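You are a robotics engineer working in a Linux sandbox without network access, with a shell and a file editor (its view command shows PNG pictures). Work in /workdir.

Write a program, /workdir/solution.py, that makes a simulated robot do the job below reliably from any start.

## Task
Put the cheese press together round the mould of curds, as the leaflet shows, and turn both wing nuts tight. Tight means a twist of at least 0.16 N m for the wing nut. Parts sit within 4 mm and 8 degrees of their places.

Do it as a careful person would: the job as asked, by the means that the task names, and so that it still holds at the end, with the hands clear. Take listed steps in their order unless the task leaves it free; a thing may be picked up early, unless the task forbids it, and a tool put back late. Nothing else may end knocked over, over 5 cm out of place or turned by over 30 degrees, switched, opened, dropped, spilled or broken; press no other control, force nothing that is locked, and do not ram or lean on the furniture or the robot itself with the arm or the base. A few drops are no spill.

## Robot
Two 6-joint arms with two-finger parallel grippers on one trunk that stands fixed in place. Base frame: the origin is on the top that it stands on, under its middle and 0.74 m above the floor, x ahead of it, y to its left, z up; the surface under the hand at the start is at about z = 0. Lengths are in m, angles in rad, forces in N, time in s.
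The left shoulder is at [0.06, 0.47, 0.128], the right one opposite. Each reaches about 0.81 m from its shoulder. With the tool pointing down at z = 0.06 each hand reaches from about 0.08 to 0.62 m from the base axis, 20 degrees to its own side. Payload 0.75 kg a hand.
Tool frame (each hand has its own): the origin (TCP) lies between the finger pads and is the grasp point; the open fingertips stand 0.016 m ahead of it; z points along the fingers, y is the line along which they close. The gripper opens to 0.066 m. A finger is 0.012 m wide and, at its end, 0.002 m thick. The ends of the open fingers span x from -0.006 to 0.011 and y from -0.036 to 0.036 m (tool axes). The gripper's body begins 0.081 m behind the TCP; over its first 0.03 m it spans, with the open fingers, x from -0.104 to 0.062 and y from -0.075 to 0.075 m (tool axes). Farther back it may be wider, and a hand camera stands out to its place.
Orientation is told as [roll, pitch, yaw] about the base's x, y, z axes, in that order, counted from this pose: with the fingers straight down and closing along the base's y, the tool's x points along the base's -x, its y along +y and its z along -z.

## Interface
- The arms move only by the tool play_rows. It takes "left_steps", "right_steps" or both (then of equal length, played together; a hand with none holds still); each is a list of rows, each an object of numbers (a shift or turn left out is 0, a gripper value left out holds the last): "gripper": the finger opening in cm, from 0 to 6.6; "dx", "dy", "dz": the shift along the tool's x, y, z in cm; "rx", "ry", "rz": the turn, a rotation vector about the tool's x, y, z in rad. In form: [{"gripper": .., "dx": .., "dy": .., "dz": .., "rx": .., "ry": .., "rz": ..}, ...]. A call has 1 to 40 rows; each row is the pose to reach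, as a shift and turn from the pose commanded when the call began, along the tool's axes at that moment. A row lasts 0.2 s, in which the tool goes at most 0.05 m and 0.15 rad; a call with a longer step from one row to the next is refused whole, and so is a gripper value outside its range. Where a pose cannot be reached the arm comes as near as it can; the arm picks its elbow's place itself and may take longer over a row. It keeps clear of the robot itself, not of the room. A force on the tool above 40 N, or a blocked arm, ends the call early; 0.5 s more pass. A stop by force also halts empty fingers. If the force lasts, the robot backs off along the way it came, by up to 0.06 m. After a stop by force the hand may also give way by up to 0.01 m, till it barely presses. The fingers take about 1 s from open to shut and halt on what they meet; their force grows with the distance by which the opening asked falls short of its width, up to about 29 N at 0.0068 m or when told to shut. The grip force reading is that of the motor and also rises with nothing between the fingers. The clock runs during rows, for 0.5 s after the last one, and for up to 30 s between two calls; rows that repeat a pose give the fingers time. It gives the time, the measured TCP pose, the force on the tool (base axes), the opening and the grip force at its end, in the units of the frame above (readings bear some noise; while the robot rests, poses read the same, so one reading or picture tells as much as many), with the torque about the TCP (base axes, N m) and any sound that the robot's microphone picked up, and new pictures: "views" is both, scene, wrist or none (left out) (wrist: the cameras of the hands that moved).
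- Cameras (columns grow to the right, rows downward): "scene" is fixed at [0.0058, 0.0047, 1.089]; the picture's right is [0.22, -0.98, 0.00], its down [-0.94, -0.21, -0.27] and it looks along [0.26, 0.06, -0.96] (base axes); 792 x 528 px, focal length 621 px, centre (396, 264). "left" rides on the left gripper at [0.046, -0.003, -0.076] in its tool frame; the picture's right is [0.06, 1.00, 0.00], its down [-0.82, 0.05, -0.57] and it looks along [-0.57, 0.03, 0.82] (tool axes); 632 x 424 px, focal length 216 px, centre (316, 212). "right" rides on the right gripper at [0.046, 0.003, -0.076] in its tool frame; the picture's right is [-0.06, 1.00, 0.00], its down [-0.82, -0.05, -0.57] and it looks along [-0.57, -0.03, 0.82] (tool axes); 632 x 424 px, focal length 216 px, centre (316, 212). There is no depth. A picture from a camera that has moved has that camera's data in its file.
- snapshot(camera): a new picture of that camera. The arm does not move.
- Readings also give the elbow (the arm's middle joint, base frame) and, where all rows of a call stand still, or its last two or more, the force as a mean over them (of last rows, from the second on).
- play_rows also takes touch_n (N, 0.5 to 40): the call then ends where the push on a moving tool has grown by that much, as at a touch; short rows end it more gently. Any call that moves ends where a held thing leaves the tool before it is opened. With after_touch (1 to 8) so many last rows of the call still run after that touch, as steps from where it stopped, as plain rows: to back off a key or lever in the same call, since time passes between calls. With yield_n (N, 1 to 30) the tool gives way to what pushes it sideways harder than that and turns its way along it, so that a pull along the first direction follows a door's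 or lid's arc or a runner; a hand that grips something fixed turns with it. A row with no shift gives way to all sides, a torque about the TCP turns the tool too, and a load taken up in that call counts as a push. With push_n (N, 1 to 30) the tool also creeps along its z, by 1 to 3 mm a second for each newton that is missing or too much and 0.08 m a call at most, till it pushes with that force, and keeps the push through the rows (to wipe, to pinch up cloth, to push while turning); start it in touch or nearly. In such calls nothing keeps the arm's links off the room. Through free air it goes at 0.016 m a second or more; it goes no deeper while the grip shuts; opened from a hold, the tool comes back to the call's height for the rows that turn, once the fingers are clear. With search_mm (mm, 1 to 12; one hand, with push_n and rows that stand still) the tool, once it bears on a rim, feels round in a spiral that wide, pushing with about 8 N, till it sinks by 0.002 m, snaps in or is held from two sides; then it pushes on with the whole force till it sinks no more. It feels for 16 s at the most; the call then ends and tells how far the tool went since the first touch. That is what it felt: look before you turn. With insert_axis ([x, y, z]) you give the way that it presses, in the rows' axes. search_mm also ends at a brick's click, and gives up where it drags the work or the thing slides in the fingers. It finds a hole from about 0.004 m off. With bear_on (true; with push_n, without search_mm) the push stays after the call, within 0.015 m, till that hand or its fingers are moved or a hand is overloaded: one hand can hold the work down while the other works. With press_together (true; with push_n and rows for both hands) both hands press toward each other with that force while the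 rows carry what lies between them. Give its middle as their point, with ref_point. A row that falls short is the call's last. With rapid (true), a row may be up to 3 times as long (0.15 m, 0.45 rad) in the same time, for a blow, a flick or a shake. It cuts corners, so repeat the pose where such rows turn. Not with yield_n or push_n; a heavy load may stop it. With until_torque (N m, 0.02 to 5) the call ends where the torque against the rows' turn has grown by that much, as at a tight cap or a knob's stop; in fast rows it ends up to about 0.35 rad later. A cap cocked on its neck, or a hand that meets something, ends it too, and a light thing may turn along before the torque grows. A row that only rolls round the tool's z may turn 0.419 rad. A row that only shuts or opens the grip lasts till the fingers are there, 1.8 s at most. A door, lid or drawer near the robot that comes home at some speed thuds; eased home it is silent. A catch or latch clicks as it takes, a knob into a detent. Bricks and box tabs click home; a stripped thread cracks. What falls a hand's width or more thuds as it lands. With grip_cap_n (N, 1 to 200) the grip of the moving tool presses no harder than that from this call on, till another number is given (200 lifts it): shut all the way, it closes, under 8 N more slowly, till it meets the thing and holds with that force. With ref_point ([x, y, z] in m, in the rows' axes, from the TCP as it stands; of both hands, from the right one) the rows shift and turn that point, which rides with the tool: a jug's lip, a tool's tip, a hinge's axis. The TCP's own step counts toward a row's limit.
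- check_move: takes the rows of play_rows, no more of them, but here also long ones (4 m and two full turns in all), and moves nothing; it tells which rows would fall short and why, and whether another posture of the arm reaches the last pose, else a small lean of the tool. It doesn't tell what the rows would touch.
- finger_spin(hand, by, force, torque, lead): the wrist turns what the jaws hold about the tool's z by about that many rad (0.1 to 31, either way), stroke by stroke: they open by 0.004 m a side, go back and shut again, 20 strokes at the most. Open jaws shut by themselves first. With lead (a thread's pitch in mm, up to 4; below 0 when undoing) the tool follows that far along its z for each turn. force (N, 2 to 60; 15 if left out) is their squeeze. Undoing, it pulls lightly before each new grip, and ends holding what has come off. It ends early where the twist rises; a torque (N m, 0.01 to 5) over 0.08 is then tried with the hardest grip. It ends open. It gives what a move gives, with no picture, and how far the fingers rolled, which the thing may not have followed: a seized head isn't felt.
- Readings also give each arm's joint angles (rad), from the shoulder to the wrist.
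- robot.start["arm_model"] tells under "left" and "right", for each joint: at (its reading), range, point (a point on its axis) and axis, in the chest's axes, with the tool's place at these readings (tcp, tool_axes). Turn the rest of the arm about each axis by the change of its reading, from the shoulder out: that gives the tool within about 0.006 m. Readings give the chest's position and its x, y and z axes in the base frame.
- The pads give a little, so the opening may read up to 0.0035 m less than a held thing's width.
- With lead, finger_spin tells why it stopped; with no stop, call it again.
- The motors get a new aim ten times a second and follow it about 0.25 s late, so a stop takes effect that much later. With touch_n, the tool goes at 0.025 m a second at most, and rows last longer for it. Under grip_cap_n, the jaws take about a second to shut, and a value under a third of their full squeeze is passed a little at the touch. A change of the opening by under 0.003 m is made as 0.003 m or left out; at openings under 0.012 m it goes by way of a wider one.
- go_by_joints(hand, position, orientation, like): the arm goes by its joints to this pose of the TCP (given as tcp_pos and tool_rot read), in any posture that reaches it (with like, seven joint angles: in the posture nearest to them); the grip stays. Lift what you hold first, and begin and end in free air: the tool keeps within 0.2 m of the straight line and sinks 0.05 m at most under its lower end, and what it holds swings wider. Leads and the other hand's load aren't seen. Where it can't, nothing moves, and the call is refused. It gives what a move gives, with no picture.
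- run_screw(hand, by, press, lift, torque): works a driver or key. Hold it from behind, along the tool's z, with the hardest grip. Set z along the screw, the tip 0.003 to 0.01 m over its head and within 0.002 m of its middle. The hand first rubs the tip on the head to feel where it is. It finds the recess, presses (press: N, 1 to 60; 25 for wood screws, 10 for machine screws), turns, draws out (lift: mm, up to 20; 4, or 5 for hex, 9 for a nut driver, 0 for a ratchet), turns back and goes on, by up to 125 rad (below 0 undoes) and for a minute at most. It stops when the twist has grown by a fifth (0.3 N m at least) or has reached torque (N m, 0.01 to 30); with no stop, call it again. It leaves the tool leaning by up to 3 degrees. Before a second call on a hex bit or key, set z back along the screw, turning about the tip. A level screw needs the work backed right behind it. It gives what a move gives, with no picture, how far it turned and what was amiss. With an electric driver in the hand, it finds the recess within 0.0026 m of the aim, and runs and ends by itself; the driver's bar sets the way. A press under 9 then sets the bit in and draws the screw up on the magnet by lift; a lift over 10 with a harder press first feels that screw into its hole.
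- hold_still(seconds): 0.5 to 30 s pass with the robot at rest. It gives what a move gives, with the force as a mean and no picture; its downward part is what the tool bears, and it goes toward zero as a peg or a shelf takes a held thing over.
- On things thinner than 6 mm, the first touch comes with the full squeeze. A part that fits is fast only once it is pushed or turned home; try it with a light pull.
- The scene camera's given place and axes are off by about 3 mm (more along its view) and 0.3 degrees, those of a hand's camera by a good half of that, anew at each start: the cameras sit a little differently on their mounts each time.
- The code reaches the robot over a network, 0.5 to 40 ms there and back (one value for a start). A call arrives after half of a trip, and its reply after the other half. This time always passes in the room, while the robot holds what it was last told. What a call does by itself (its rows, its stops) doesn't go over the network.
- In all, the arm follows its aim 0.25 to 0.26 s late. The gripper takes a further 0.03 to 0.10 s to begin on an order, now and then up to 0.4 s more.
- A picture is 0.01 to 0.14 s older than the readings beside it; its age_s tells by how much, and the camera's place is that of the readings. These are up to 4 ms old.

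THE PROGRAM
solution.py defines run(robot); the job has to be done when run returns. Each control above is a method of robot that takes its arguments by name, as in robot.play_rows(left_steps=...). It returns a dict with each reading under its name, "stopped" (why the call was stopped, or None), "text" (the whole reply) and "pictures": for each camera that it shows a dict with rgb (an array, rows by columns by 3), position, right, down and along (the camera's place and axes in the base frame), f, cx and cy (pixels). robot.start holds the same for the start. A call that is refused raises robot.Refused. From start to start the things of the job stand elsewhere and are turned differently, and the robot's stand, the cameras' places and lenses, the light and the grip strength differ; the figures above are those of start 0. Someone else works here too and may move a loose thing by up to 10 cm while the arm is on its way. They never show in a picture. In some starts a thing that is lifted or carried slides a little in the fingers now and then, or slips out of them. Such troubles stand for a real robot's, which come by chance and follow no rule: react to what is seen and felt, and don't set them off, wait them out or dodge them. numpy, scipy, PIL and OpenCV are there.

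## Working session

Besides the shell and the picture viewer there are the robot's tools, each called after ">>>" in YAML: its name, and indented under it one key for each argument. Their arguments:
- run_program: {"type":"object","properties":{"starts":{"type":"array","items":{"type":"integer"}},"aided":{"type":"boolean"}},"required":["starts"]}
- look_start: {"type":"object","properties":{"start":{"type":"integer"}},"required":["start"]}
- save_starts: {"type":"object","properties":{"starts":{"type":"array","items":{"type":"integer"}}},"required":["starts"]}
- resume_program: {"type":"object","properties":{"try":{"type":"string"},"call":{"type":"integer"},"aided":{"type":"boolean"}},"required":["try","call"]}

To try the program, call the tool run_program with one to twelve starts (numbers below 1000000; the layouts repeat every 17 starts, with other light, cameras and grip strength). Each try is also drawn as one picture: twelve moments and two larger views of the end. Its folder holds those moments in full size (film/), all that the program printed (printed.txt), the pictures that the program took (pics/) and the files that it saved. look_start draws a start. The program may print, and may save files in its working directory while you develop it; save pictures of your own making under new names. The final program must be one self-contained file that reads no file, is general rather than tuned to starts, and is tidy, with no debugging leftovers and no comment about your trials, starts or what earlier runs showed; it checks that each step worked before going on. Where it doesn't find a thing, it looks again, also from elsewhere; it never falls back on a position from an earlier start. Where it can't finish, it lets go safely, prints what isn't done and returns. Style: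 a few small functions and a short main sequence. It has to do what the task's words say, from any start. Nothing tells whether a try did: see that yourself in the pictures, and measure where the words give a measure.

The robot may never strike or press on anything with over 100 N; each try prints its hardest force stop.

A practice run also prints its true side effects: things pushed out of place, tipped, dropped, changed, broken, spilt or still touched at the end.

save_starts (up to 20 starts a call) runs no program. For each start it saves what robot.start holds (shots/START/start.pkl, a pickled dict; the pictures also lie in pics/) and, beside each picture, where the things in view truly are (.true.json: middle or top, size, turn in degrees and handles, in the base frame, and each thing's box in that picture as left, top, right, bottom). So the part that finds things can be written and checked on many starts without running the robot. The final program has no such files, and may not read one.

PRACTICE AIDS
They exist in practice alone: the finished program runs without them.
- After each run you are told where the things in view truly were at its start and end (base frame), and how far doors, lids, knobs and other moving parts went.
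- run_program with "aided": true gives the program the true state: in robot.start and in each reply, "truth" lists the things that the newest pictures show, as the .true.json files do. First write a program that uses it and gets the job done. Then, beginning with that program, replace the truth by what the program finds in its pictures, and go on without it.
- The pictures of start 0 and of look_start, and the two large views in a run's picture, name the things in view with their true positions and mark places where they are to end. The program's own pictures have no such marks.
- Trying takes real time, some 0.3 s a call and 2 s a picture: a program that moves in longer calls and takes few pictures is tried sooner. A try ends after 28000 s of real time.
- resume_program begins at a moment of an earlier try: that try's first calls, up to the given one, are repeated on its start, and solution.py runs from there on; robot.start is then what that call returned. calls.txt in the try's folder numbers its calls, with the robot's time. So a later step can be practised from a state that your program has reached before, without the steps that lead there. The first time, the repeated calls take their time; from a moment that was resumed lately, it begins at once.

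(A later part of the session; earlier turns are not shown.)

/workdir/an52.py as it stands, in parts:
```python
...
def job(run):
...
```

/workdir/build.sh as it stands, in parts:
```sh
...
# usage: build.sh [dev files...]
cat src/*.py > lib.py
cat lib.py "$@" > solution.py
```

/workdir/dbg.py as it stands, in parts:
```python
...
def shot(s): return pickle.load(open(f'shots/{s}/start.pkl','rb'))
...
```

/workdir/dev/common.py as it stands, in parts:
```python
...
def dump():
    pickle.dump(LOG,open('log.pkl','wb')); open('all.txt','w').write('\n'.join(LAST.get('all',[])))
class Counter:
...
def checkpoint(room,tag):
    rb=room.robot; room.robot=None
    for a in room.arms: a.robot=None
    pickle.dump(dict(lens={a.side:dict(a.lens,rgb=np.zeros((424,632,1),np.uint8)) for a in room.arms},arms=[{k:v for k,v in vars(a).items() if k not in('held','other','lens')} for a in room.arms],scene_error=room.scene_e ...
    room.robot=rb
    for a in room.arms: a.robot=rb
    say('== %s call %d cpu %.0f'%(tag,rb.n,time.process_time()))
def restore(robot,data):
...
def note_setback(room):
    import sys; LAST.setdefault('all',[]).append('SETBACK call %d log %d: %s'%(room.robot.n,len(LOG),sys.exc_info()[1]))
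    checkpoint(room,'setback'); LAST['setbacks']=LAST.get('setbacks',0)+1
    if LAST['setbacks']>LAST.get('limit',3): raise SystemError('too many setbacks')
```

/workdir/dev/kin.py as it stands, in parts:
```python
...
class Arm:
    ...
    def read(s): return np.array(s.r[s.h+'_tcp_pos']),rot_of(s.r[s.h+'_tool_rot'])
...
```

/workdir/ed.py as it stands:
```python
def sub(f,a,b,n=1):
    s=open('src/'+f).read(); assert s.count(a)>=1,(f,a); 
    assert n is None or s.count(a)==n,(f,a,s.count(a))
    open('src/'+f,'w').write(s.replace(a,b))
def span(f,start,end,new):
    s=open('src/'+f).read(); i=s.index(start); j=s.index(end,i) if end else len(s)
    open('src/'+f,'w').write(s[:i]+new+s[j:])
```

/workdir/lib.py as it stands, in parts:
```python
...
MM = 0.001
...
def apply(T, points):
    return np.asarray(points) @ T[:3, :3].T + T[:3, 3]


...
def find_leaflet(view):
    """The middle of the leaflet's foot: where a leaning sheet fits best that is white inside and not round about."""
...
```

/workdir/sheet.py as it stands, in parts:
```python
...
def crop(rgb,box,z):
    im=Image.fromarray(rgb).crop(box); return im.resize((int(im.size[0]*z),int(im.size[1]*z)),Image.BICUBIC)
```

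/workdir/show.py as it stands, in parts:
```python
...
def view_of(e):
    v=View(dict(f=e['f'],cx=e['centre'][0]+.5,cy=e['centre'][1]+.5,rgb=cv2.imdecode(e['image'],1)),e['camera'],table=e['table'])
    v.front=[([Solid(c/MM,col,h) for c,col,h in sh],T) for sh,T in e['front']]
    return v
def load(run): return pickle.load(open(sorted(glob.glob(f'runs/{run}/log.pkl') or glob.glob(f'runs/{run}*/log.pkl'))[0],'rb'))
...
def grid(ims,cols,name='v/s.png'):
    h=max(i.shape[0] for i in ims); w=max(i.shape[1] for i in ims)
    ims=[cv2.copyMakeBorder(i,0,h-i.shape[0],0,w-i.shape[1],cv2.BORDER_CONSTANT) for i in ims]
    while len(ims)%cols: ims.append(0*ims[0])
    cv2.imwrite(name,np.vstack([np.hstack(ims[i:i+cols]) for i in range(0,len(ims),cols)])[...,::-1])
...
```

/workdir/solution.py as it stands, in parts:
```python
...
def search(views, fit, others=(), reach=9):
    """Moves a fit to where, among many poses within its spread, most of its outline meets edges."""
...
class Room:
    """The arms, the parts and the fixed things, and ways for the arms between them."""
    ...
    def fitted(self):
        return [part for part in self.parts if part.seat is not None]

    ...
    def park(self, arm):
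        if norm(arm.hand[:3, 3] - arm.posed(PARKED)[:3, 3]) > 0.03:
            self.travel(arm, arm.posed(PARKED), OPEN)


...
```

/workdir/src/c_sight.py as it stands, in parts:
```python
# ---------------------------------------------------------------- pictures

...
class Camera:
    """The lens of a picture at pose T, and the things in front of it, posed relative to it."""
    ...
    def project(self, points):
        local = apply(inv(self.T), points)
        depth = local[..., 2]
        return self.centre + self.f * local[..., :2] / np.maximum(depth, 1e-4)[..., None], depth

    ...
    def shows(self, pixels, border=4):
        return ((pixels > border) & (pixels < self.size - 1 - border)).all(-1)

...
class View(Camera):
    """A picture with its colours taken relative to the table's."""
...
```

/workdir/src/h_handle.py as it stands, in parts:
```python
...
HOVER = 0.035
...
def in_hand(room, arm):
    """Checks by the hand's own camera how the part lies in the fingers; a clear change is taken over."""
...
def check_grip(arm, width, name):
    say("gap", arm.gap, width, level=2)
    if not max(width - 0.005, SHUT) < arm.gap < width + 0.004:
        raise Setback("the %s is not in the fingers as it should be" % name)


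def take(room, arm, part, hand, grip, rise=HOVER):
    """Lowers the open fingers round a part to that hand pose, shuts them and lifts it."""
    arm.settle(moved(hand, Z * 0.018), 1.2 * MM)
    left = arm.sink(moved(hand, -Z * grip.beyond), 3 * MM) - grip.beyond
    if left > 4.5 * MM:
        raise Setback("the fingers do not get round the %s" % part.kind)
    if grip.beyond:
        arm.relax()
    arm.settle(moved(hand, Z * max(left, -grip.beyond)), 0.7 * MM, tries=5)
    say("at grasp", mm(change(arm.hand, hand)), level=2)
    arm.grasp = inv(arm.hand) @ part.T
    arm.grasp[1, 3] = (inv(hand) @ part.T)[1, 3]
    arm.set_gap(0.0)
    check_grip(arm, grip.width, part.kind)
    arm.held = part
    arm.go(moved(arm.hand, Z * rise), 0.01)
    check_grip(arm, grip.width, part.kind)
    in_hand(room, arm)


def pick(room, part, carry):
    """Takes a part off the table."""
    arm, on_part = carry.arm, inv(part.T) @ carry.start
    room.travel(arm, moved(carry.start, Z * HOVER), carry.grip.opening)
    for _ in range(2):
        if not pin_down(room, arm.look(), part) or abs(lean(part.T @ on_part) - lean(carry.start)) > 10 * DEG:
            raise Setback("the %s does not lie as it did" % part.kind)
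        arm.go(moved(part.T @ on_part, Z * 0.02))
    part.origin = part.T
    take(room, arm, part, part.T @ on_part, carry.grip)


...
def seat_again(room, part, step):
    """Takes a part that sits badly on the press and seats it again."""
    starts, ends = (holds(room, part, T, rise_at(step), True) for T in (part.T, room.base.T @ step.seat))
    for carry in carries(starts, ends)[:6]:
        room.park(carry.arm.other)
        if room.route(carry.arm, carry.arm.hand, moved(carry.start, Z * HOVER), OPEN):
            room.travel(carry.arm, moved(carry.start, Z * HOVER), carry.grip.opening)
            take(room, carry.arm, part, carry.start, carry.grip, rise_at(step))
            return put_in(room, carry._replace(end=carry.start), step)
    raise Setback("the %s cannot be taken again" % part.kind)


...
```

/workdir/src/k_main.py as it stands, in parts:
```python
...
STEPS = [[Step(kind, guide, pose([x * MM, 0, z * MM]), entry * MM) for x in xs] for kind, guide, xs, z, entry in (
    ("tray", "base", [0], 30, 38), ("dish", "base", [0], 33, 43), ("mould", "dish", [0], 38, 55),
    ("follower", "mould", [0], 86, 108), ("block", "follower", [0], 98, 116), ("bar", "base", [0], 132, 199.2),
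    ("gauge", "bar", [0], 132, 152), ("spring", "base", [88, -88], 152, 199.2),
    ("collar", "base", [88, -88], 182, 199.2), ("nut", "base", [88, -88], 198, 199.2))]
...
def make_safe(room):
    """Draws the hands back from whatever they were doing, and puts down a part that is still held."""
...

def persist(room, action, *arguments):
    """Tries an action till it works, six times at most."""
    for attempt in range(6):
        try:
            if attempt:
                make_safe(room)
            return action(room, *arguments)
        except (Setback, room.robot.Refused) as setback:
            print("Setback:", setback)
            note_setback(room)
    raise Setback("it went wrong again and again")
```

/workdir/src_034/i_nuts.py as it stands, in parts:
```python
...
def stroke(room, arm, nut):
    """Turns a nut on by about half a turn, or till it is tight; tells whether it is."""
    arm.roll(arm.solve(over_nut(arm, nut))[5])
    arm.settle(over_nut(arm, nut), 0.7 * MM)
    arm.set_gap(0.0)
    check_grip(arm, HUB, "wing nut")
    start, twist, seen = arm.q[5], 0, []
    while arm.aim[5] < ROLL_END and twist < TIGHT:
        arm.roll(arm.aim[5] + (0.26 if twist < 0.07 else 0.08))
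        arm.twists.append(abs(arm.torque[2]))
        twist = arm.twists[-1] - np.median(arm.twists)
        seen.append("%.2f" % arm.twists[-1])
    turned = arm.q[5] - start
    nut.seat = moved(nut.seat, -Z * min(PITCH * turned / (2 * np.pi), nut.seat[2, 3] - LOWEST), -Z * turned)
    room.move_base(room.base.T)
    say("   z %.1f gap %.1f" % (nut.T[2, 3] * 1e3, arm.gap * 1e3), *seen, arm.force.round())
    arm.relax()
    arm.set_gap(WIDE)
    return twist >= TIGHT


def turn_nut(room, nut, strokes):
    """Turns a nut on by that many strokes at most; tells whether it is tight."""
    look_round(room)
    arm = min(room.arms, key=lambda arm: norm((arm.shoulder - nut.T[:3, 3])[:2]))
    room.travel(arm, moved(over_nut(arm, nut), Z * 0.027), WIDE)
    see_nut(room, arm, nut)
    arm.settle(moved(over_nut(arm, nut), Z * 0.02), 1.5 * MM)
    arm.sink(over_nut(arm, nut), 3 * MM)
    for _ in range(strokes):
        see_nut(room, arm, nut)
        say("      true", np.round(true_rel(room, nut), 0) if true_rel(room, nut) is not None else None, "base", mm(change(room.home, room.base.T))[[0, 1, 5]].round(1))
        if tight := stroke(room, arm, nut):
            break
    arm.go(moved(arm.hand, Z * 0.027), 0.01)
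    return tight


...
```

>>> run_program:
  starts: [13,3,16]
  aided: true

```text
start 13: the program ran to its end; ended at 1521 s after 692 calls; force stops 0; side effects: none; picture: runs/036_start13/film.png
truly, at the start (base frame, m): cheese press base middle [0.232, 0.035, 0.1], turned -92.0 degrees; drip tray middle [0.34, 0.264, 0.007], turned -81.0 degrees; draining dish middle [0.325, 0.507, 0.011], turned -119.0 degrees; curd mould middle [0.219, -0.18, 0.035], turned -62.0 degrees; wooden follower middle [0.405, -0.248, 0.015], turned -94.0 degrees; pusher block middle [-0.025, -0.196, 0.017], turned -179.0 degrees; pressure bar middle [0.116, 0.055, 0.01], turned -91.0 degrees; pressure gauge middle [0.305, 0.375, 0.036], turned -90.0 degrees; press spring middle [0.35, 0.065, 0.015], turned 24.0 degrees; brass collar middle [0.073, 0.232, 0.004], turned 52.0 degrees; press spring middle [0.176, -0.297, 0.015], turned 87.0 degrees; brass collar middle [0.373, -0.383, 0.004], turned 128.0 degrees; wing nut middle [0.117, 0.324, 0.008], turned -165.0 degrees; wing nut middle [0.253, -0.334, 0.008], turned 48.0 degrees; dairy towel middle [0.58, -0.37, 0.008], turned -82.0 degrees; garden cabbage middle [0.57, -0.83, 0.068], turned -90.0 degrees
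truly, at the end (base frame, m): cheese press base middle [0.232, 0.035, 0.1], turned -92.0 degrees; drip tray middle [0.34, 0.264, 0.007], turned -81.0 degrees; draining dish middle [0.325, 0.507, 0.011], turned -119.0 degrees; curd mould middle [0.219, -0.18, 0.035], turned -62.0 degrees; wooden follower middle [0.405, -0.248, 0.015], turned -94.0 degrees; pusher block middle [-0.025, -0.196, 0.017], turned -179.0 degrees; pressure bar middle [0.116, 0.055, 0.01], turned -91.0 degrees; press spring middle [0.35, 0.065, 0.015], turned 24.0 degrees; brass collar middle [0.073, 0.232, 0.004], turned 52.0 degrees; press spring middle [0.176, -0.297, 0.015], turned 87.0 degrees; brass collar middle [0.373, -0.383, 0.004], turned 128.0 degrees; wing nut middle [0.367, 0.132, 0.011], turned 161.0 degrees; wing nut middle [0.437, -0.335, 0.011], turned 56.0 degrees; leaflet middle [0.566, 0.048, 0.133], turned -84.0 degrees; dairy towel middle [0.58, -0.37, 0.008], turned -82.0 degrees

start 3: the program ran to its end; ended at 1184 s after 591 calls; force stops 0; side effects: none; picture: runs/036_start3/film.png
truly, at the start (base frame, m): cheese press base middle [0.312, 0.038, 0.1], turned -179.0 degrees; drip tray middle [0.396, 0.199, 0.007], turned -98.0 degrees; draining dish middle [0.127, 0.29, 0.011], turned 20.0 degrees; curd mould middle [0.305, -0.336, 0.035], turned -154.0 degrees; wooden follower middle [0.467, -0.117, 0.015], turned 119.0 degrees; pusher block middle [0.006, -0.275, 0.017], turned -96.0 degrees; pressure bar middle [0.12, -0.053, 0.01], turned -99.0 degrees; pressure gauge middle [0.355, 0.325, 0.036], turned -90.0 degrees; press spring middle [0.292, 0.246, 0.015], turned 165.0 degrees; brass collar middle [0.088, 0.155, 0.004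], turned 104.0 degrees; press spring middle [0.092, -0.286, 0.015], turned 3.0 degrees; brass collar middle [0.25, -0.088, 0.004], turned -62.0 degrees; wing nut middle [0.306, 0.4, 0.008], turned -176.0 degrees; wing nut middle [0.441, -0.283, 0.008], turned -44.0 degrees; leaflet middle [0.644, -0.02, 0.133], turned -90.0 degrees
truly, at the end (base frame, m): cheese press base middle [0.312, 0.038, 0.1], turned -179.0 degrees; drip tray middle [0.396, 0.199, 0.007], turned -98.0 degrees; draining dish middle [0.126, 0.29, 0.011], turned 20.0 degrees; curd mould middle [0.305, -0.336, 0.035], turned -154.0 degrees; wooden follower middle [0.467, -0.117, 0.015], turned 119.0 degrees; pusher block middle [0.006, -0.275, 0.017], turned -96.0 degrees; pressure bar middle [0.12, -0.053, 0.01], turned -99.0 degrees; pressure gauge middle [0.355, 0.325, 0.036], turned -90.0 degrees; press spring middle [0.292, 0.246, 0.015], turned 165.0 degrees; brass collar middle [0.088, 0.155, 0.004], turned 104.0 degrees; press spring middle [0.092, -0.286, 0.015], turned 3.0 degrees; brass collar middle [0.25, -0.088, 0.004], turned -62.0 degrees; wing nut middle [0.191, 0.27, 0.011], turned -128.0 degrees; wing nut middle [0.444, -0.329, 0.011], turned 2.0 degrees; dairy towel middle [0.63, -0.42, 0.008], turned -82.0 degrees

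start 16: the program ran to its end; ended at 1561 s after 709 calls; force stops 0; side effects: none; picture: runs/036_start16/film.png
truly, at the start (base frame, m): cheese press base middle [0.325, -0.003, 0.1], turned -91.0 degrees; drip tray middle [0.469, 0.219, 0.007], turned -78.0 degrees; draining dish middle [0.259, 0.192, 0.011], turned -96.0 degrees; curd mould middle [0.494, -0.042, 0.035], turned -14.0 degrees; wooden follower middle [0.442, -0.249, 0.015], turned -79.0 degrees; pusher block middle [0.218, -0.293, 0.017], turned 161.0 degrees; pressure bar middle [0.196, -0.007, 0.01], turned 94.0 degrees; pressure gauge middle [0.405, 0.325, 0.036], turned -90.0 degrees; press spring middle [0.135, 0.121, 0.015], turned -107.0 degrees; brass collar middle [0.156, 0.29, 0.004], turned -57.0 degrees; press spring middle [0.075, -0.056, 0.015], turned 171.0 degrees; brass collar middle [0.032, -0.276, 0.004], turned -58.0 degrees; wing nut middle [0.265, 0.324, 0.008], turned 130.0 degrees; wing nut middle [0.11, -0.107, 0.008], turned 115.0 degrees; leaflet middle [0.685, -0.054, 0.133], turned -92.0 degrees
truly, at the end (base frame, m): cheese press base middle [0.325, -0.003, 0.1], turned -91.0 degrees; drip tray middle [0.469, 0.219, 0.007], turned -78.0 degrees; draining dish middle [0.259, 0.192, 0.011], turned -96.0 degrees; curd mould middle [0.494, -0.042, 0.035], turned -14.0 degrees; wooden follower middle [0.442, -0.249, 0.015], turned -79.0 degrees; pusher block middle [0.218, -0.293, 0.017], turned 161.0 degrees; pressure bar middle [0.196, -0.007, 0.01], turned 94.0 degrees; pressure gauge middle [0.405, 0.325, 0.036], turned -90.0 degrees; press spring middle [0.135, 0.121, 0.015], turned -107.0 degrees; brass collar middle [0.156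, 0.29, 0.004], turned -57.0 degrees; press spring middle [0.075, -0.056, 0.015], turned 171.0 degrees; brass collar middle [0.032, -0.276, 0.004], turned -58.0 degrees; wing nut middle [0.231, 0.347, 0.008], turned 104.0 degrees; wing nut middle [0.35, -0.225, 0.008], turned -142.0 degrees
```

```bash
cd /workdir; for s in 13 3 16; do echo == $s; sed -n '/surveyed/,$p' runs/036_start$s/all.txt | grep -E '^T |^##|^.?gap|^put|pull|in hand' | sed -e 's/  */ /g' -e 's/cost.*pick//' -e 's/RELAY//' -e 's/ 0.0103.*//' -e 's/.*in hand nut: moved//' -e 's/\(pull \[[^]]*\]\).*/\1/' | tr '\n' ' ' | sed 's/ T \([0-9]\)/\nT \1/g'; echo; done
```

```text
== 13
T 0 log 34 lean 90 true top 16 > 90 ## nut right  [77. -0. 0.] put [13. -0. 0.]  .gap 0.0096 .gap 0.0096  [-0.58 0.68 0.1 -2.35 -4.43 0.29] sup 1.00/1.00 n 23 gap later 0.0096 put left 2.3 [359. -95.]
T 1 log 41 lean 90 true top 16 > 90 ## nut left  [ 26. -0. -18.] put [ 51. -0. -18.]  .gap 0.0101 .gap 0.0096  [ 0.75 -0.39 5.94 -0.76 5.71 1. ] sup 0.79/0.64 n 27 gap later 0.0096  pull [-0.78 0.84 4.75]  pull [-0.27 0.15 3.77] put left 8.1 [398. 380.]
T 2 log 48 lean 90 true top 21 > 90 ## nut right  [-112. -0. 18.] put [-106. -0. 18.]  .gap 0.0086 .gap 0.0086  [-0.67 2.19 2.59 2.59 5.28 0.34] sup 0.72/0.65 n 99 gap later 0.0086 put left 0.6 [ 334. -311.]
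T 3 log 55 lean 90 true top 21 > 90 ## nut left  [ 44. -0. -18.] put [ 91. -0. -18.]  .gap 0.0101 .gap 0.0098  [ 3.82 -1.19 -4.2 4.48 7.82 -5.82] sup 0.76/0.63 n 25 gap later 0.0098  pull [-0.32 0.82 5.19]  pull [-0.44 0.31 4.79] put left -2.0 [438. 349.]
T 4 log 62 lean 90 true top 21 > 0 ## nut right  [79. -0. 50.] put [-35. 27. -40.]  .gap 0.0096 .gap 0.0096  [ 1.08 -0.58 1.22 -3.38 6.78 -6.29] sup 0.68/0.41 n 20 gap later 0.0096 put left 1.4 [ 330. -317.]
T 5 log 71 lean 90 true top 21 > 90 ## nut left  [ 94. -0. -18.] put [ 16. -0. -18.]  .gap 0.0101 .gap 0.0098  [ 3.7 1.62 -1.4 2.78 2.93 -6.46] sup 0.89/0.84 n 25 gap later 0.0098  pull [ 0.62 -0.36 4.39]  pull [-0.68 -0.03 3.67] put left -0.8 [435. 373.]
T 6 log 79 lean 0 true top 22 > 90 ## nut right  [-19. 27. -40.] put [121. -0. 50.]  .gap 0.0096 .gap 0.0096  [-5.86 3.41 -0.51 -4.7 12.2 -0.45] sup 0.80/0.77 n 19
T 6 setback there is no clear way for the right arm
T 7 log 86 lean 90 true top 21 > 90 ## nut left  [20. -0. 0.] put [-88. -0. -0.]  .gap 0.0098 .gap 0.0098  [-0.43 -1.05 0.71 6.35 -3.18 1.13] sup 0.90/0.87 n 24 gap later 0.0096  pull [ 0.64 -1.12 4.48]  pull [-0.19 -2.13 5.19] put left 0.9 [210. 247.]
T 8 log 93 lean 0 true top 22 > 90 ## nut right  [-17. 27. -40.] put [104. -0. 50.]  .gap 0.0096 .gap 0.0096  [-5.2 4.6 6.15 6.02 12.52 3.1 ] sup 0.38/0.24 n 39 gap later 0.0096 put left 2.1 [ 287. -361.]
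T 9 log 100 lean 90 true top 21 > 90 ## nut left  [38. -0. 18.] put [38. -0. 18.]  .gap 0.0086 .gap 0.0086  [ 0.43 1.04 -1.36 -2.74 -0.38 -1.4 ] sup 0.63/0.57 n 81 gap later 0.0084  pull [-0.41 0.43 3.76]  pull [-0.09 -0.1 4.15] put left -0.7 [363. 119.]
T 10 log 107 lean 90 true top 21 > 0 ## nut right  [35. -0. 50.] put [118. -27. -40.]  .gap 0.0098 .gap 0.0098  [-1.19 1.8 -1.75 -5.01 -4.02 2.19] sup 0.81/0.66 n 23 gap later 0.0098 put left -0.6 [ 436. -338.]
T 11 log 114 lean 90 true top 21 > 90 ## nut left  [-94. -0. -0.] put [-49. -0. -0.]  .gap 0.0096 .gap 0.0096  [-1.86 0.81 0.79 -4.08 4.64 -3.17] sup 0.78/0.70 n 23
T 11 setback the left arm was stopped in row 5 (left hand): the held thing left the tool; the commanded pose is now the measured one 
== 3
T 0 log 31 lean 90 true top 16 > 90 ## nut right  [-11. -0. 0.] put [-43. -0. 0.]  .gap 0.0098 .gap 0.0098  [ 0.5 3.83 -2.55 -1.64 -0.94 8.19] sup 0.75/0.66 n 24 gap later 0.0098 put left -2.6 [ 192. -175.]
T 1 log 38 lean 90 true top 16 > 90 ## nut left  [79. -0. 0.] put [-77. -0. 0.]  .gap 0.0095 .gap 0.0095  [-0.19 -1.05 -0.19 -1.28 -3.36 -1.52] sup 0.85/0.74 n 104 gap later 0.0095  pull [-0.11 0.26 3.53]  pull [ 0.07 -0.22 4.25] put left 0.7 [240. 236.]
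T 2 log 45 lean 90 true top 21 > 90 ## nut right  [-45. -0. 0.] put [-29. -0. 0.]  .gap 0.0088 .gap 0.0088  [-1.76 1.07 1.64 -4.25 8.02 -5.72] sup 0.57/0.22 n 30 gap later 0.0088 put left 0.2 [339. -90.]
T 3 log 52 lean 90 true top 21 > 90 ## nut left  [-25. -0. 18.] put [66. -0. 18.]  .gap 0.0088 .gap 0.0088  [-0.47 -0.18 -3.04 -1.72 -5.86 2.13] sup 0.73/0.68 n 90 gap later 0.0088  pull [0.38 0.6 4.19]  pull [ 0.07 -0.14 3.89] put left -1.1 [240. 194.]
T 4 log 59 lean 90 true top 21 > 0 ## nut right  [33. -0. 50.] put [-77. 27. -40.]  .gap 0.0098 .gap 0.0098  [-0.87 -3.62 0.06 -1.88 5.1 -0.1 ] sup 0.74/0.68 n 16 gap later 0.0098 put left 1.6 [ 453. -219.]
T 5 log 66 lean 90 true top 21 > 90 ## nut left  [ 19. -0. -18.] put [ 7. -0. -18.]  .gap 0.0098 .gap 0.0098  [-0.66 -0.47 -2. 6.21 -1.46 -0.86] sup 0.90/0.87 n 100 gap later 0.0098  pull [-0.08 -0.04 4.46]  pull [ 0.74 -0.89 5.22] put left -2.6 [219. 268.]
T 6 log 73 lean 0 true top 22 > 90 ## nut right  [-102. 27. 48.] put [ 4. -0. -42.]  .gap 0.0098 .gap 0.0098  [-3.17 0.25 0.5 1.31 6.53 -2.01] sup 0.90/0.88 n 98 gap later 0.0098 put left 2.0 [ 164. -272.]
T 7 log 80 lean 90 true top 21 > 90 ## nut left  [56. -0. -0.] put [-39. -0. -0.]  .gap 0.0084 .gap 0.001
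T 7 setback the nut is not in the fingers as it should be
T 8 log 86 lean 90 true top 21 > 90 ## nut right  [ 6. -0. 0.] put [-83. -0. 0.]  .gap 0.0098 .gap 0.0098  [-0.01 0.35 -1.56 5.79 3.42 -2.05] sup 0.74/0.72 n 98 gap later 0.0098 put left 0.4 [ 276. -142.]
T 9 setback high <= 0
T 10 log 97 lean 90 true top 21 > 0 ## nut right  [100. -0. 50.] put [-117. -27. -40.]  .gap 0.0098 .gap 0.0098  [-2.6 1.45 1.55 2.58 4.16 -5.7 ] sup 0.80/0.66 n 21 gap later 0.0098 put left -2.0 [ 441. -329.]
T 11 setback high <= 0 
== 16
T 0 log 32 lean 90 true top 16 > 90 ## nut right  [96. 0. 0.] put [-49. 0. 0.]  .gap 0.0095 .gap 0.0095  [-0.16 -0.68 -0.17 4.97 1.05 2.3 ] sup 1.00/1.00 n 21 gap later 0.0095 put left -0.1 [ 233. -202.]
T 1 log 39 lean 90 true top 16 > 90 ## nut left  [-80. -0. -0.] put [23. -0. -0.]  .gap 0.0095 .gap 0.0095  [-1.79 2.93 1.48 1.55 -4.33 -6.17] sup 0.95/0.89 n 25 gap later 0.0095  pull [-0.27 1.82 3.04]  pull [0.1 0.09 5.12] put left 2.8 [ 72. 248.]
T 2 log 47 lean 90 true top 21 > 90 ## nut right  [128. -0. 0.] put [-6. 0. 0.]  .gap 0.0095 .gap 0.0095  [-0.7 1.51 0.47 -5.69 3.93 0.35] sup 0.62/0.48 n 98 gap later 0.0095 put left 0.3 [ 108. -208.]
T 3 log 54 lean 90 true top 21 > 90 ## nut left  [-36. -0. -18.] put [ 68. -0. -18.]  .gap 0.0101 .gap 0.0095  [-0.37 -2.7 -1.42 3.69 3.38 4.13] sup 0.73/0.54 n 22 gap later 0.0095  pull [-0.58 -0.27 4.51]  pull [-0.09 -0.8 4.26] put left -1.0 [ 92. 249.]
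T 4 log 61 lean 90 true top 21 > 90 ## nut right  [-5. -0. 18.] put [75. -0. 18.]  .gap 0.0095 .gap 0.0095  [-2.02 -0. -0.91 5.22 9.51 -8.51] sup 0.82/0.76 n 93 gap later 0.0095 put left -0.9 [ 396. -377.]
T 5 log 68 lean 90 true top 21 > 0 ## nut left  [-103. -0. -42.] put [25. 27. 48.]  .gap 0.0095 .gap 0.0095  [ 0.86 0.03 -5.35 6.65 4.19 -0.58] sup 0.82/0.71 n 91 gap later 0.0095  pull [ 0.19 -0.19 3.64]  pull [ 0.36 -0.63 5.11] put left -1.5 [278. 313.]
T 6 log 75 lean 90 true top 21 > 90 ## nut right  [-49. -0. 0.] put [-25. -0. -0.]  .gap 0.008 .gap 0.008  [-1.47 -0.14 2.59 -1.61 0.76 10.5 ] sup 0.65/0.49 n 26 gap later 0.008 put left -0.5 [ 454. -369.]
T 7 log 83 lean 0 true top 22 > 90 ## nut left  [-152. -27. -40.] put [-105. -0. 50.]  .gap 0.0095 .gap 0.0095  [-0.31 -0.37 -0.66 -5.71 2.98 1.89] sup 0.78/0.72 n 18 gap later 0.0095  pull [-0.11 0.05 3.58]  pull [-0.38 -0.02 4.18] put left 0.8 [196. 338.]
T 8 log 90 lean 90 true top 21 > 90 ## nut right  [95. -0. 18.] put [30. -0. 18.]  .gap 0.0098 .gap 0.0098  [ 1.6 1.95 1.58 -8.08 7.65 4.97] sup 0.52/0.44 n 88 gap later 0.0098 put left -0.6 [ 134. -116.]
T 9 log 97 lean 90 true top 21 > 90 ## nut left  [ 69. -0. -18.] put [-49. -0. -18.]  .gap 0.0095 .gap 0.0095  [ 0.65 -0.74 1.54 2.37 4.06 -0.61] sup 0.83/0.80 n 93 gap later 0.0095  pull [-0.51 -2.13 4.88]  pull [-0.14 -1.82 5.19] put left 0.6 [ 63. 177.]
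T 10 log 104 lean 90 true top 21 > 90 ## nut right  [25. -0. 18.] put [58. -0. 18.]  .gap 0.0095 .gap 0.0095  [-0.19 -0.77 -0.64 0.67 10.05 -3.94] sup 0.79/0.73 n 96 gap later 0.0095 put left -0.2 [ 352. -237.]
T 11 log 115 lean 90 true top 21 > 90 ## nut left  [-49. -0. 0.] put [22. -0. 0.]  .gap 0.0095 .gap 0.0095  [ 0.27 1.53 0.17 -3.75 -6. -1.68] sup 0.82/0.76 n 97 gap later 0.0095  pull [ 0.3 -0.14 4.42]  pull [ 1.05 -0.64 5.34] put left -0.2 [226. 343.] 
```

```bash
cd /workdir
ls v | head -80 | tr '\n' ' '; cat > an57.py <<'E'
from show import *
ims=[]
for run in ('036_start13','036_start16'):
  L=load(run)
  for kind in ('tray','dish','gauge','mould'):
    e=[e for e in L if e['tag']=='seen' and e['fits'][0][0]==kind][0]; v=view_of(e['views'][0]); T=e['fits'][0][2]; h=90
    c=v.project(apply(T,[0,0,.02]))[0].clip(h,v.size-h).astype(int)
    ims.append(np.array(crop(v.image.astype(np.uint8),(c[0]-h,c[1]-h,c[0]+h,c[1]+h),2)))
grid(ims,4)
E
python an57.py
```

```text
a.png b.png m0.png m1.png m2.png s.png 
```

View /workdir/v/s.png

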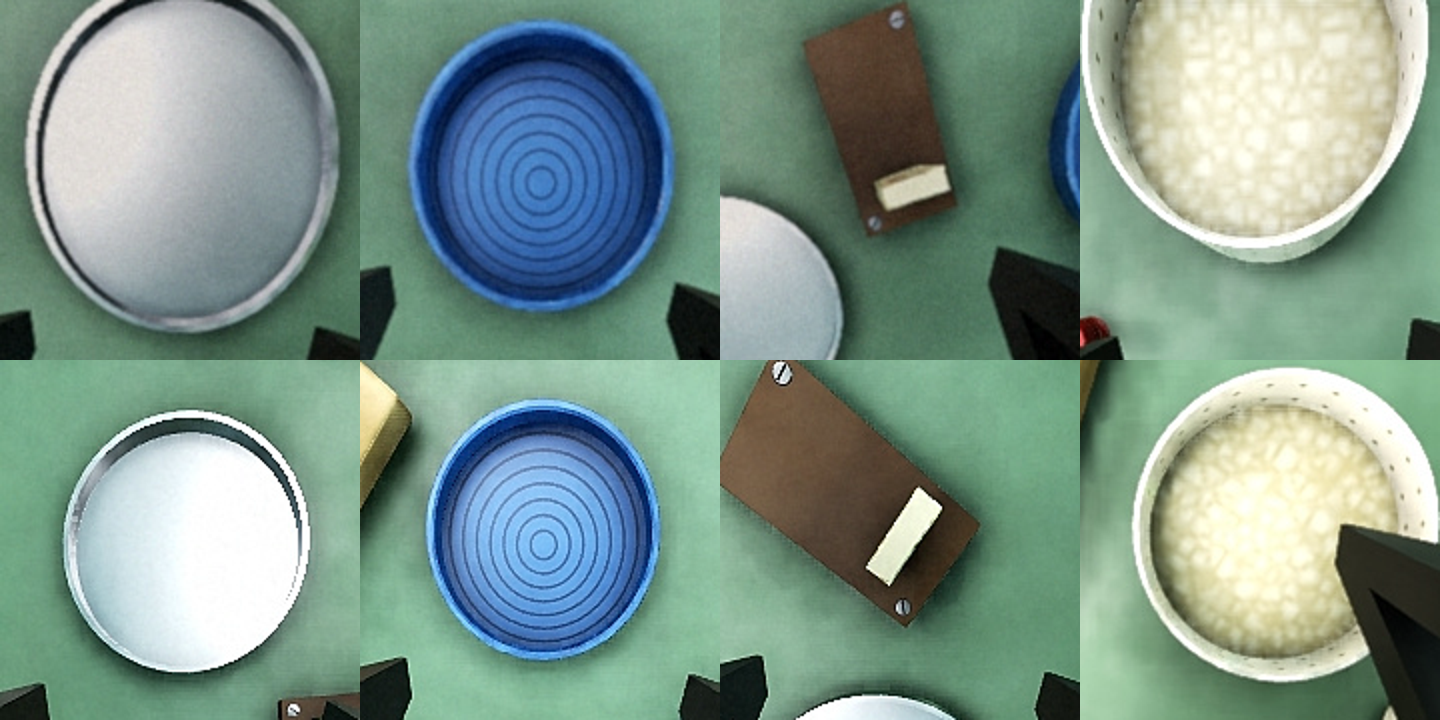

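```bash
cd /workdir && cat > an57.py <<'E'
from show import *
best={}; leaf=(0,None)
for run in ('036_start13','036_start16','036_start3','033_start14'):
  L=load(run)
  st=pickle.load(open(sorted(glob.glob(f'runs/{run}/state_*.pkl'))[0],'rb')); LF=[T for k,T in st['fixed'] if k=='LEAFLET'][0]
  for e in L:
    G=[T for k,T in e['others'] if k=='gauge']+[T for k,_,T in e['fits'] if k=='gauge']
    for ve in e['views']:
        cam=Camera(dict(f=ve['f'],cx=316,cy=212,rgb=np.zeros((424,632,1))),ve['camera'])
        C=apply(LF,np.array([[0,210,0],[0,-210,0],[132,-210,265],[132,210,265]])*MM); px,d=cam.project(C)
        if (d>0).all() and cam.shows(px,-20).all():
            a=cv2.contourArea(px.astype(np.float32))
            if a>leaf[0] and px[:,1].max()<215: leaf=(a,ve,px)
        if G:
            c=apply(G[0],[0,0,.04]); p,d=cam.project(c); eye=apply(inv(G[0]),ve['camera'][:3,3])-[0,0,.04]
            if d>0 and cam.shows(p,50) and p[1]<190:
                s=abs(eye[1])/norm(eye)**2; k=eye[1]>0
                if s>best.get((run,k),(0,))[0]: best[run,k]=(s,ve,p)
ims=[]
for k,(s,ve,p) in sorted(best.items()):
    v=view_of(ve); h=50; c=p.astype(int); im=np.array(crop(v.image.astype(np.uint8),(c[0]-h,c[1]-h,c[0]+h,c[1]+h),2)); cv2.putText(im,str(k[1])+k[0][9:],(4,16),0,.5,(255,255,0),2); ims.append(im)
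grid(ims,4,'v/a.png')
sh=shot(16)['pictures']['scene']; v=View(sh); LF=find_leaflet(v)
px=v.project(apply(LF,np.array([[0,220,0],[0,-220,0],[132,-220,270],[132,220,270]])*MM))[0]
W=cv2.warpPerspective(v.image.astype(np.uint8),cv2.getPerspectiveTransform(px.astype(np.float32),np.float32([[0,560],[800,560],[800,0],[0,0]])),(800,560),flags=cv2.INTER_CUBIC)
A=cv2.imread('v/a.png'); cv2.imwrite('v/s.png',np.vstack([W[...,::-1],cv2.resize(A,(800,A.shape[0]*800//A.shape[1]))]))
E
python an57.py
```

```text
(no output)
```

View /workdir/v/s.png

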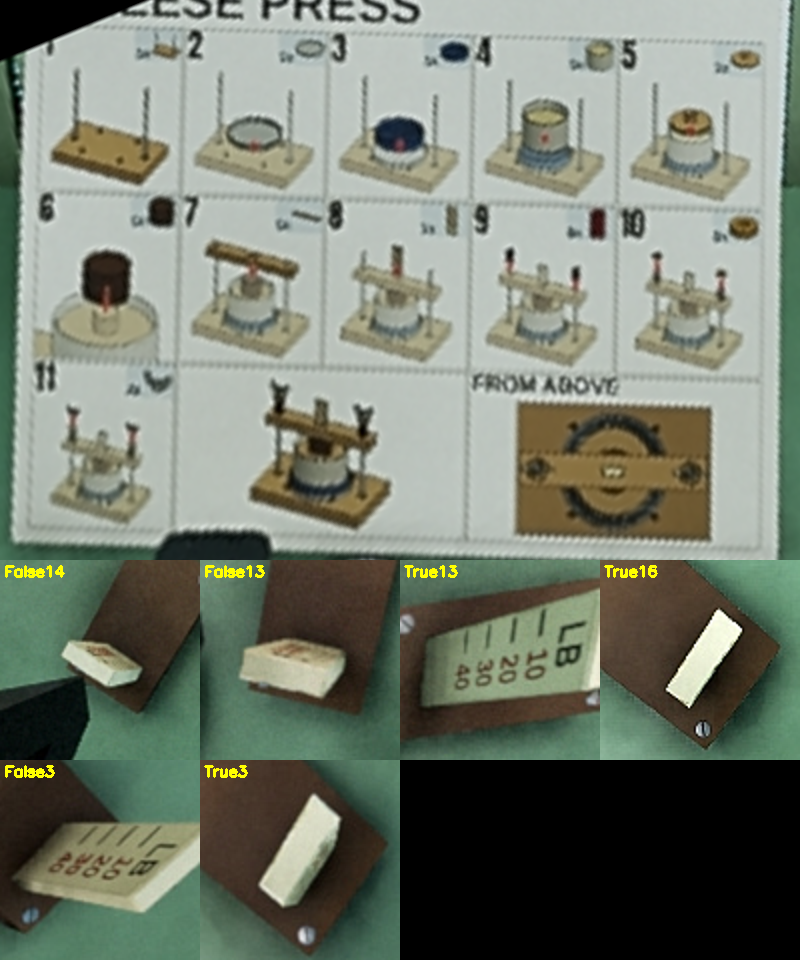

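```bash
cd /workdir && cat > e1.py <<'E'
from ed import *
sub('h_handle.py','''    check_grip(arm, grip.width, part.kind)
    in_hand(room, arm)
''','''    check_grip(arm, grip.width, part.kind)
''')
sub('h_handle.py','def take(room, arm, part, hand, grip, rise=HOVER):','def take(arm, part, hand, grip, rise=HOVER):')
sub('h_handle.py','    take(room, arm, part, part.T @ on_part, carry.grip)','    take(arm, part, part.T @ on_part, carry.grip)')
sub('h_handle.py','take(room, carry.arm, part, carry.start','take(carry.arm, part, carry.start')
sub('i_nuts.py','start, twist, seen = arm.q[5], 0, []','start, twist = arm.q[5], 0')
sub('i_nuts.py','''        seen.append("%.2f" % arm.twists[-1])
''','')
sub('i_nuts.py','*seen, arm.force.round())','np.array(arm.twists[-8:]), arm.force.round(), level=1 + (twist < 0.1))')
sub('i_nuts.py','[[0, 1, 5]].round(1))','[[0, 1, 5]].round(1), level=2)')
span('k_main.py','def persist(',None,'''def clear_off(room):
    make_safe(room)
    for arm in room.arms:
        room.park(arm)


def persist(room, action, *arguments):
    """Tries an action till it works, eight times at most; tells whether it did."""
    for attempt in range(8):
        try:
            if attempt:
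                make_safe(room)
            action(room, *arguments)
            checkpoint(room, action.__name__)
            return True
        except (Setback, room.robot.Refused, np.linalg.LinAlgError) as setback:
            print("Setback:", setback)
            note_setback(room)
    return False


JOBS = [("clear the view", get_ready), ("find the base", survey), ("find the parts", take_stock),
        *(("fit the %s%s" % (steps[0].kind, "s" * (len(steps) - 1)), fit_parts, steps) for steps in STEPS[:-1]),
        ("bring the rods within reach", slide_press, out_of_reach), ("start the wing nuts", fit_parts, STEPS[-1]),
        ("tighten the wing nuts", tighten), ("leave the press where it stood", slide_press, out_of_place)]


def run(robot):
    room = Room(robot)
    left = list(itertools.dropwhile(lambda job: persist(room, *job[1:]), JOBS))
    if not persist(room, clear_off):
        left.append(("take the hands clear", clear_off))
    print("Not done: " + ", ".join(job[0] for job in left) if left else "The press is put together and both wing nuts are tight.")
''')
E
python e1.py; cat > dev/e12.py <<'E'
def run(robot):
    robot=Counter(robot); LAST['limit']=9
    try:
        if 'STATE' in globals():
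            robot.n=CALL0; room=restore(robot,STATE); jobs=JOBS[3:]
            if any(p.kind=='nut' for p in room.fitted()): jobs=JOBS[-3:]
        else: room=LAST['room']=Room(robot); jobs=JOBS
        left=list(itertools.dropwhile(lambda job: persist(room,*job[1:]),jobs)); persist(room,clear_off)
        print('NOT DONE' if left else 'done',*[j[0] for j in left[:1]])
    except SystemError as e: print('GAVE UP',e)
    finally: dump()
E
cat > final.py <<'E'
"""Builds solution.py from src/ without the development hooks."""
import glob,re
s=''.join(open(f).read().strip('\n')+'\n\n\n' for f in sorted(glob.glob('src/*.py'))).rstrip('\n')+'\n'
s=re.sub(r'^ +(say|note|note_all|note_seen|note_plan|note_setback|report|checkpoint)\(.*\n','',s,flags=re.M)
assert not re.search(r'\b(say|note\w*|report|checkpoint|mm|true_rel)\(|LAST|truth',s)
open('solution.py','w').write(s)
compile(s,'solution.py','exec'); print(len(s.splitlines()),'lines')
E
python final.py; python -m pyflakes solution.py 2>&1 | head; ./build.sh dev/common.py dev/e12.py
```

```text
1970 lines
python3.13: No module named pyflakes
```

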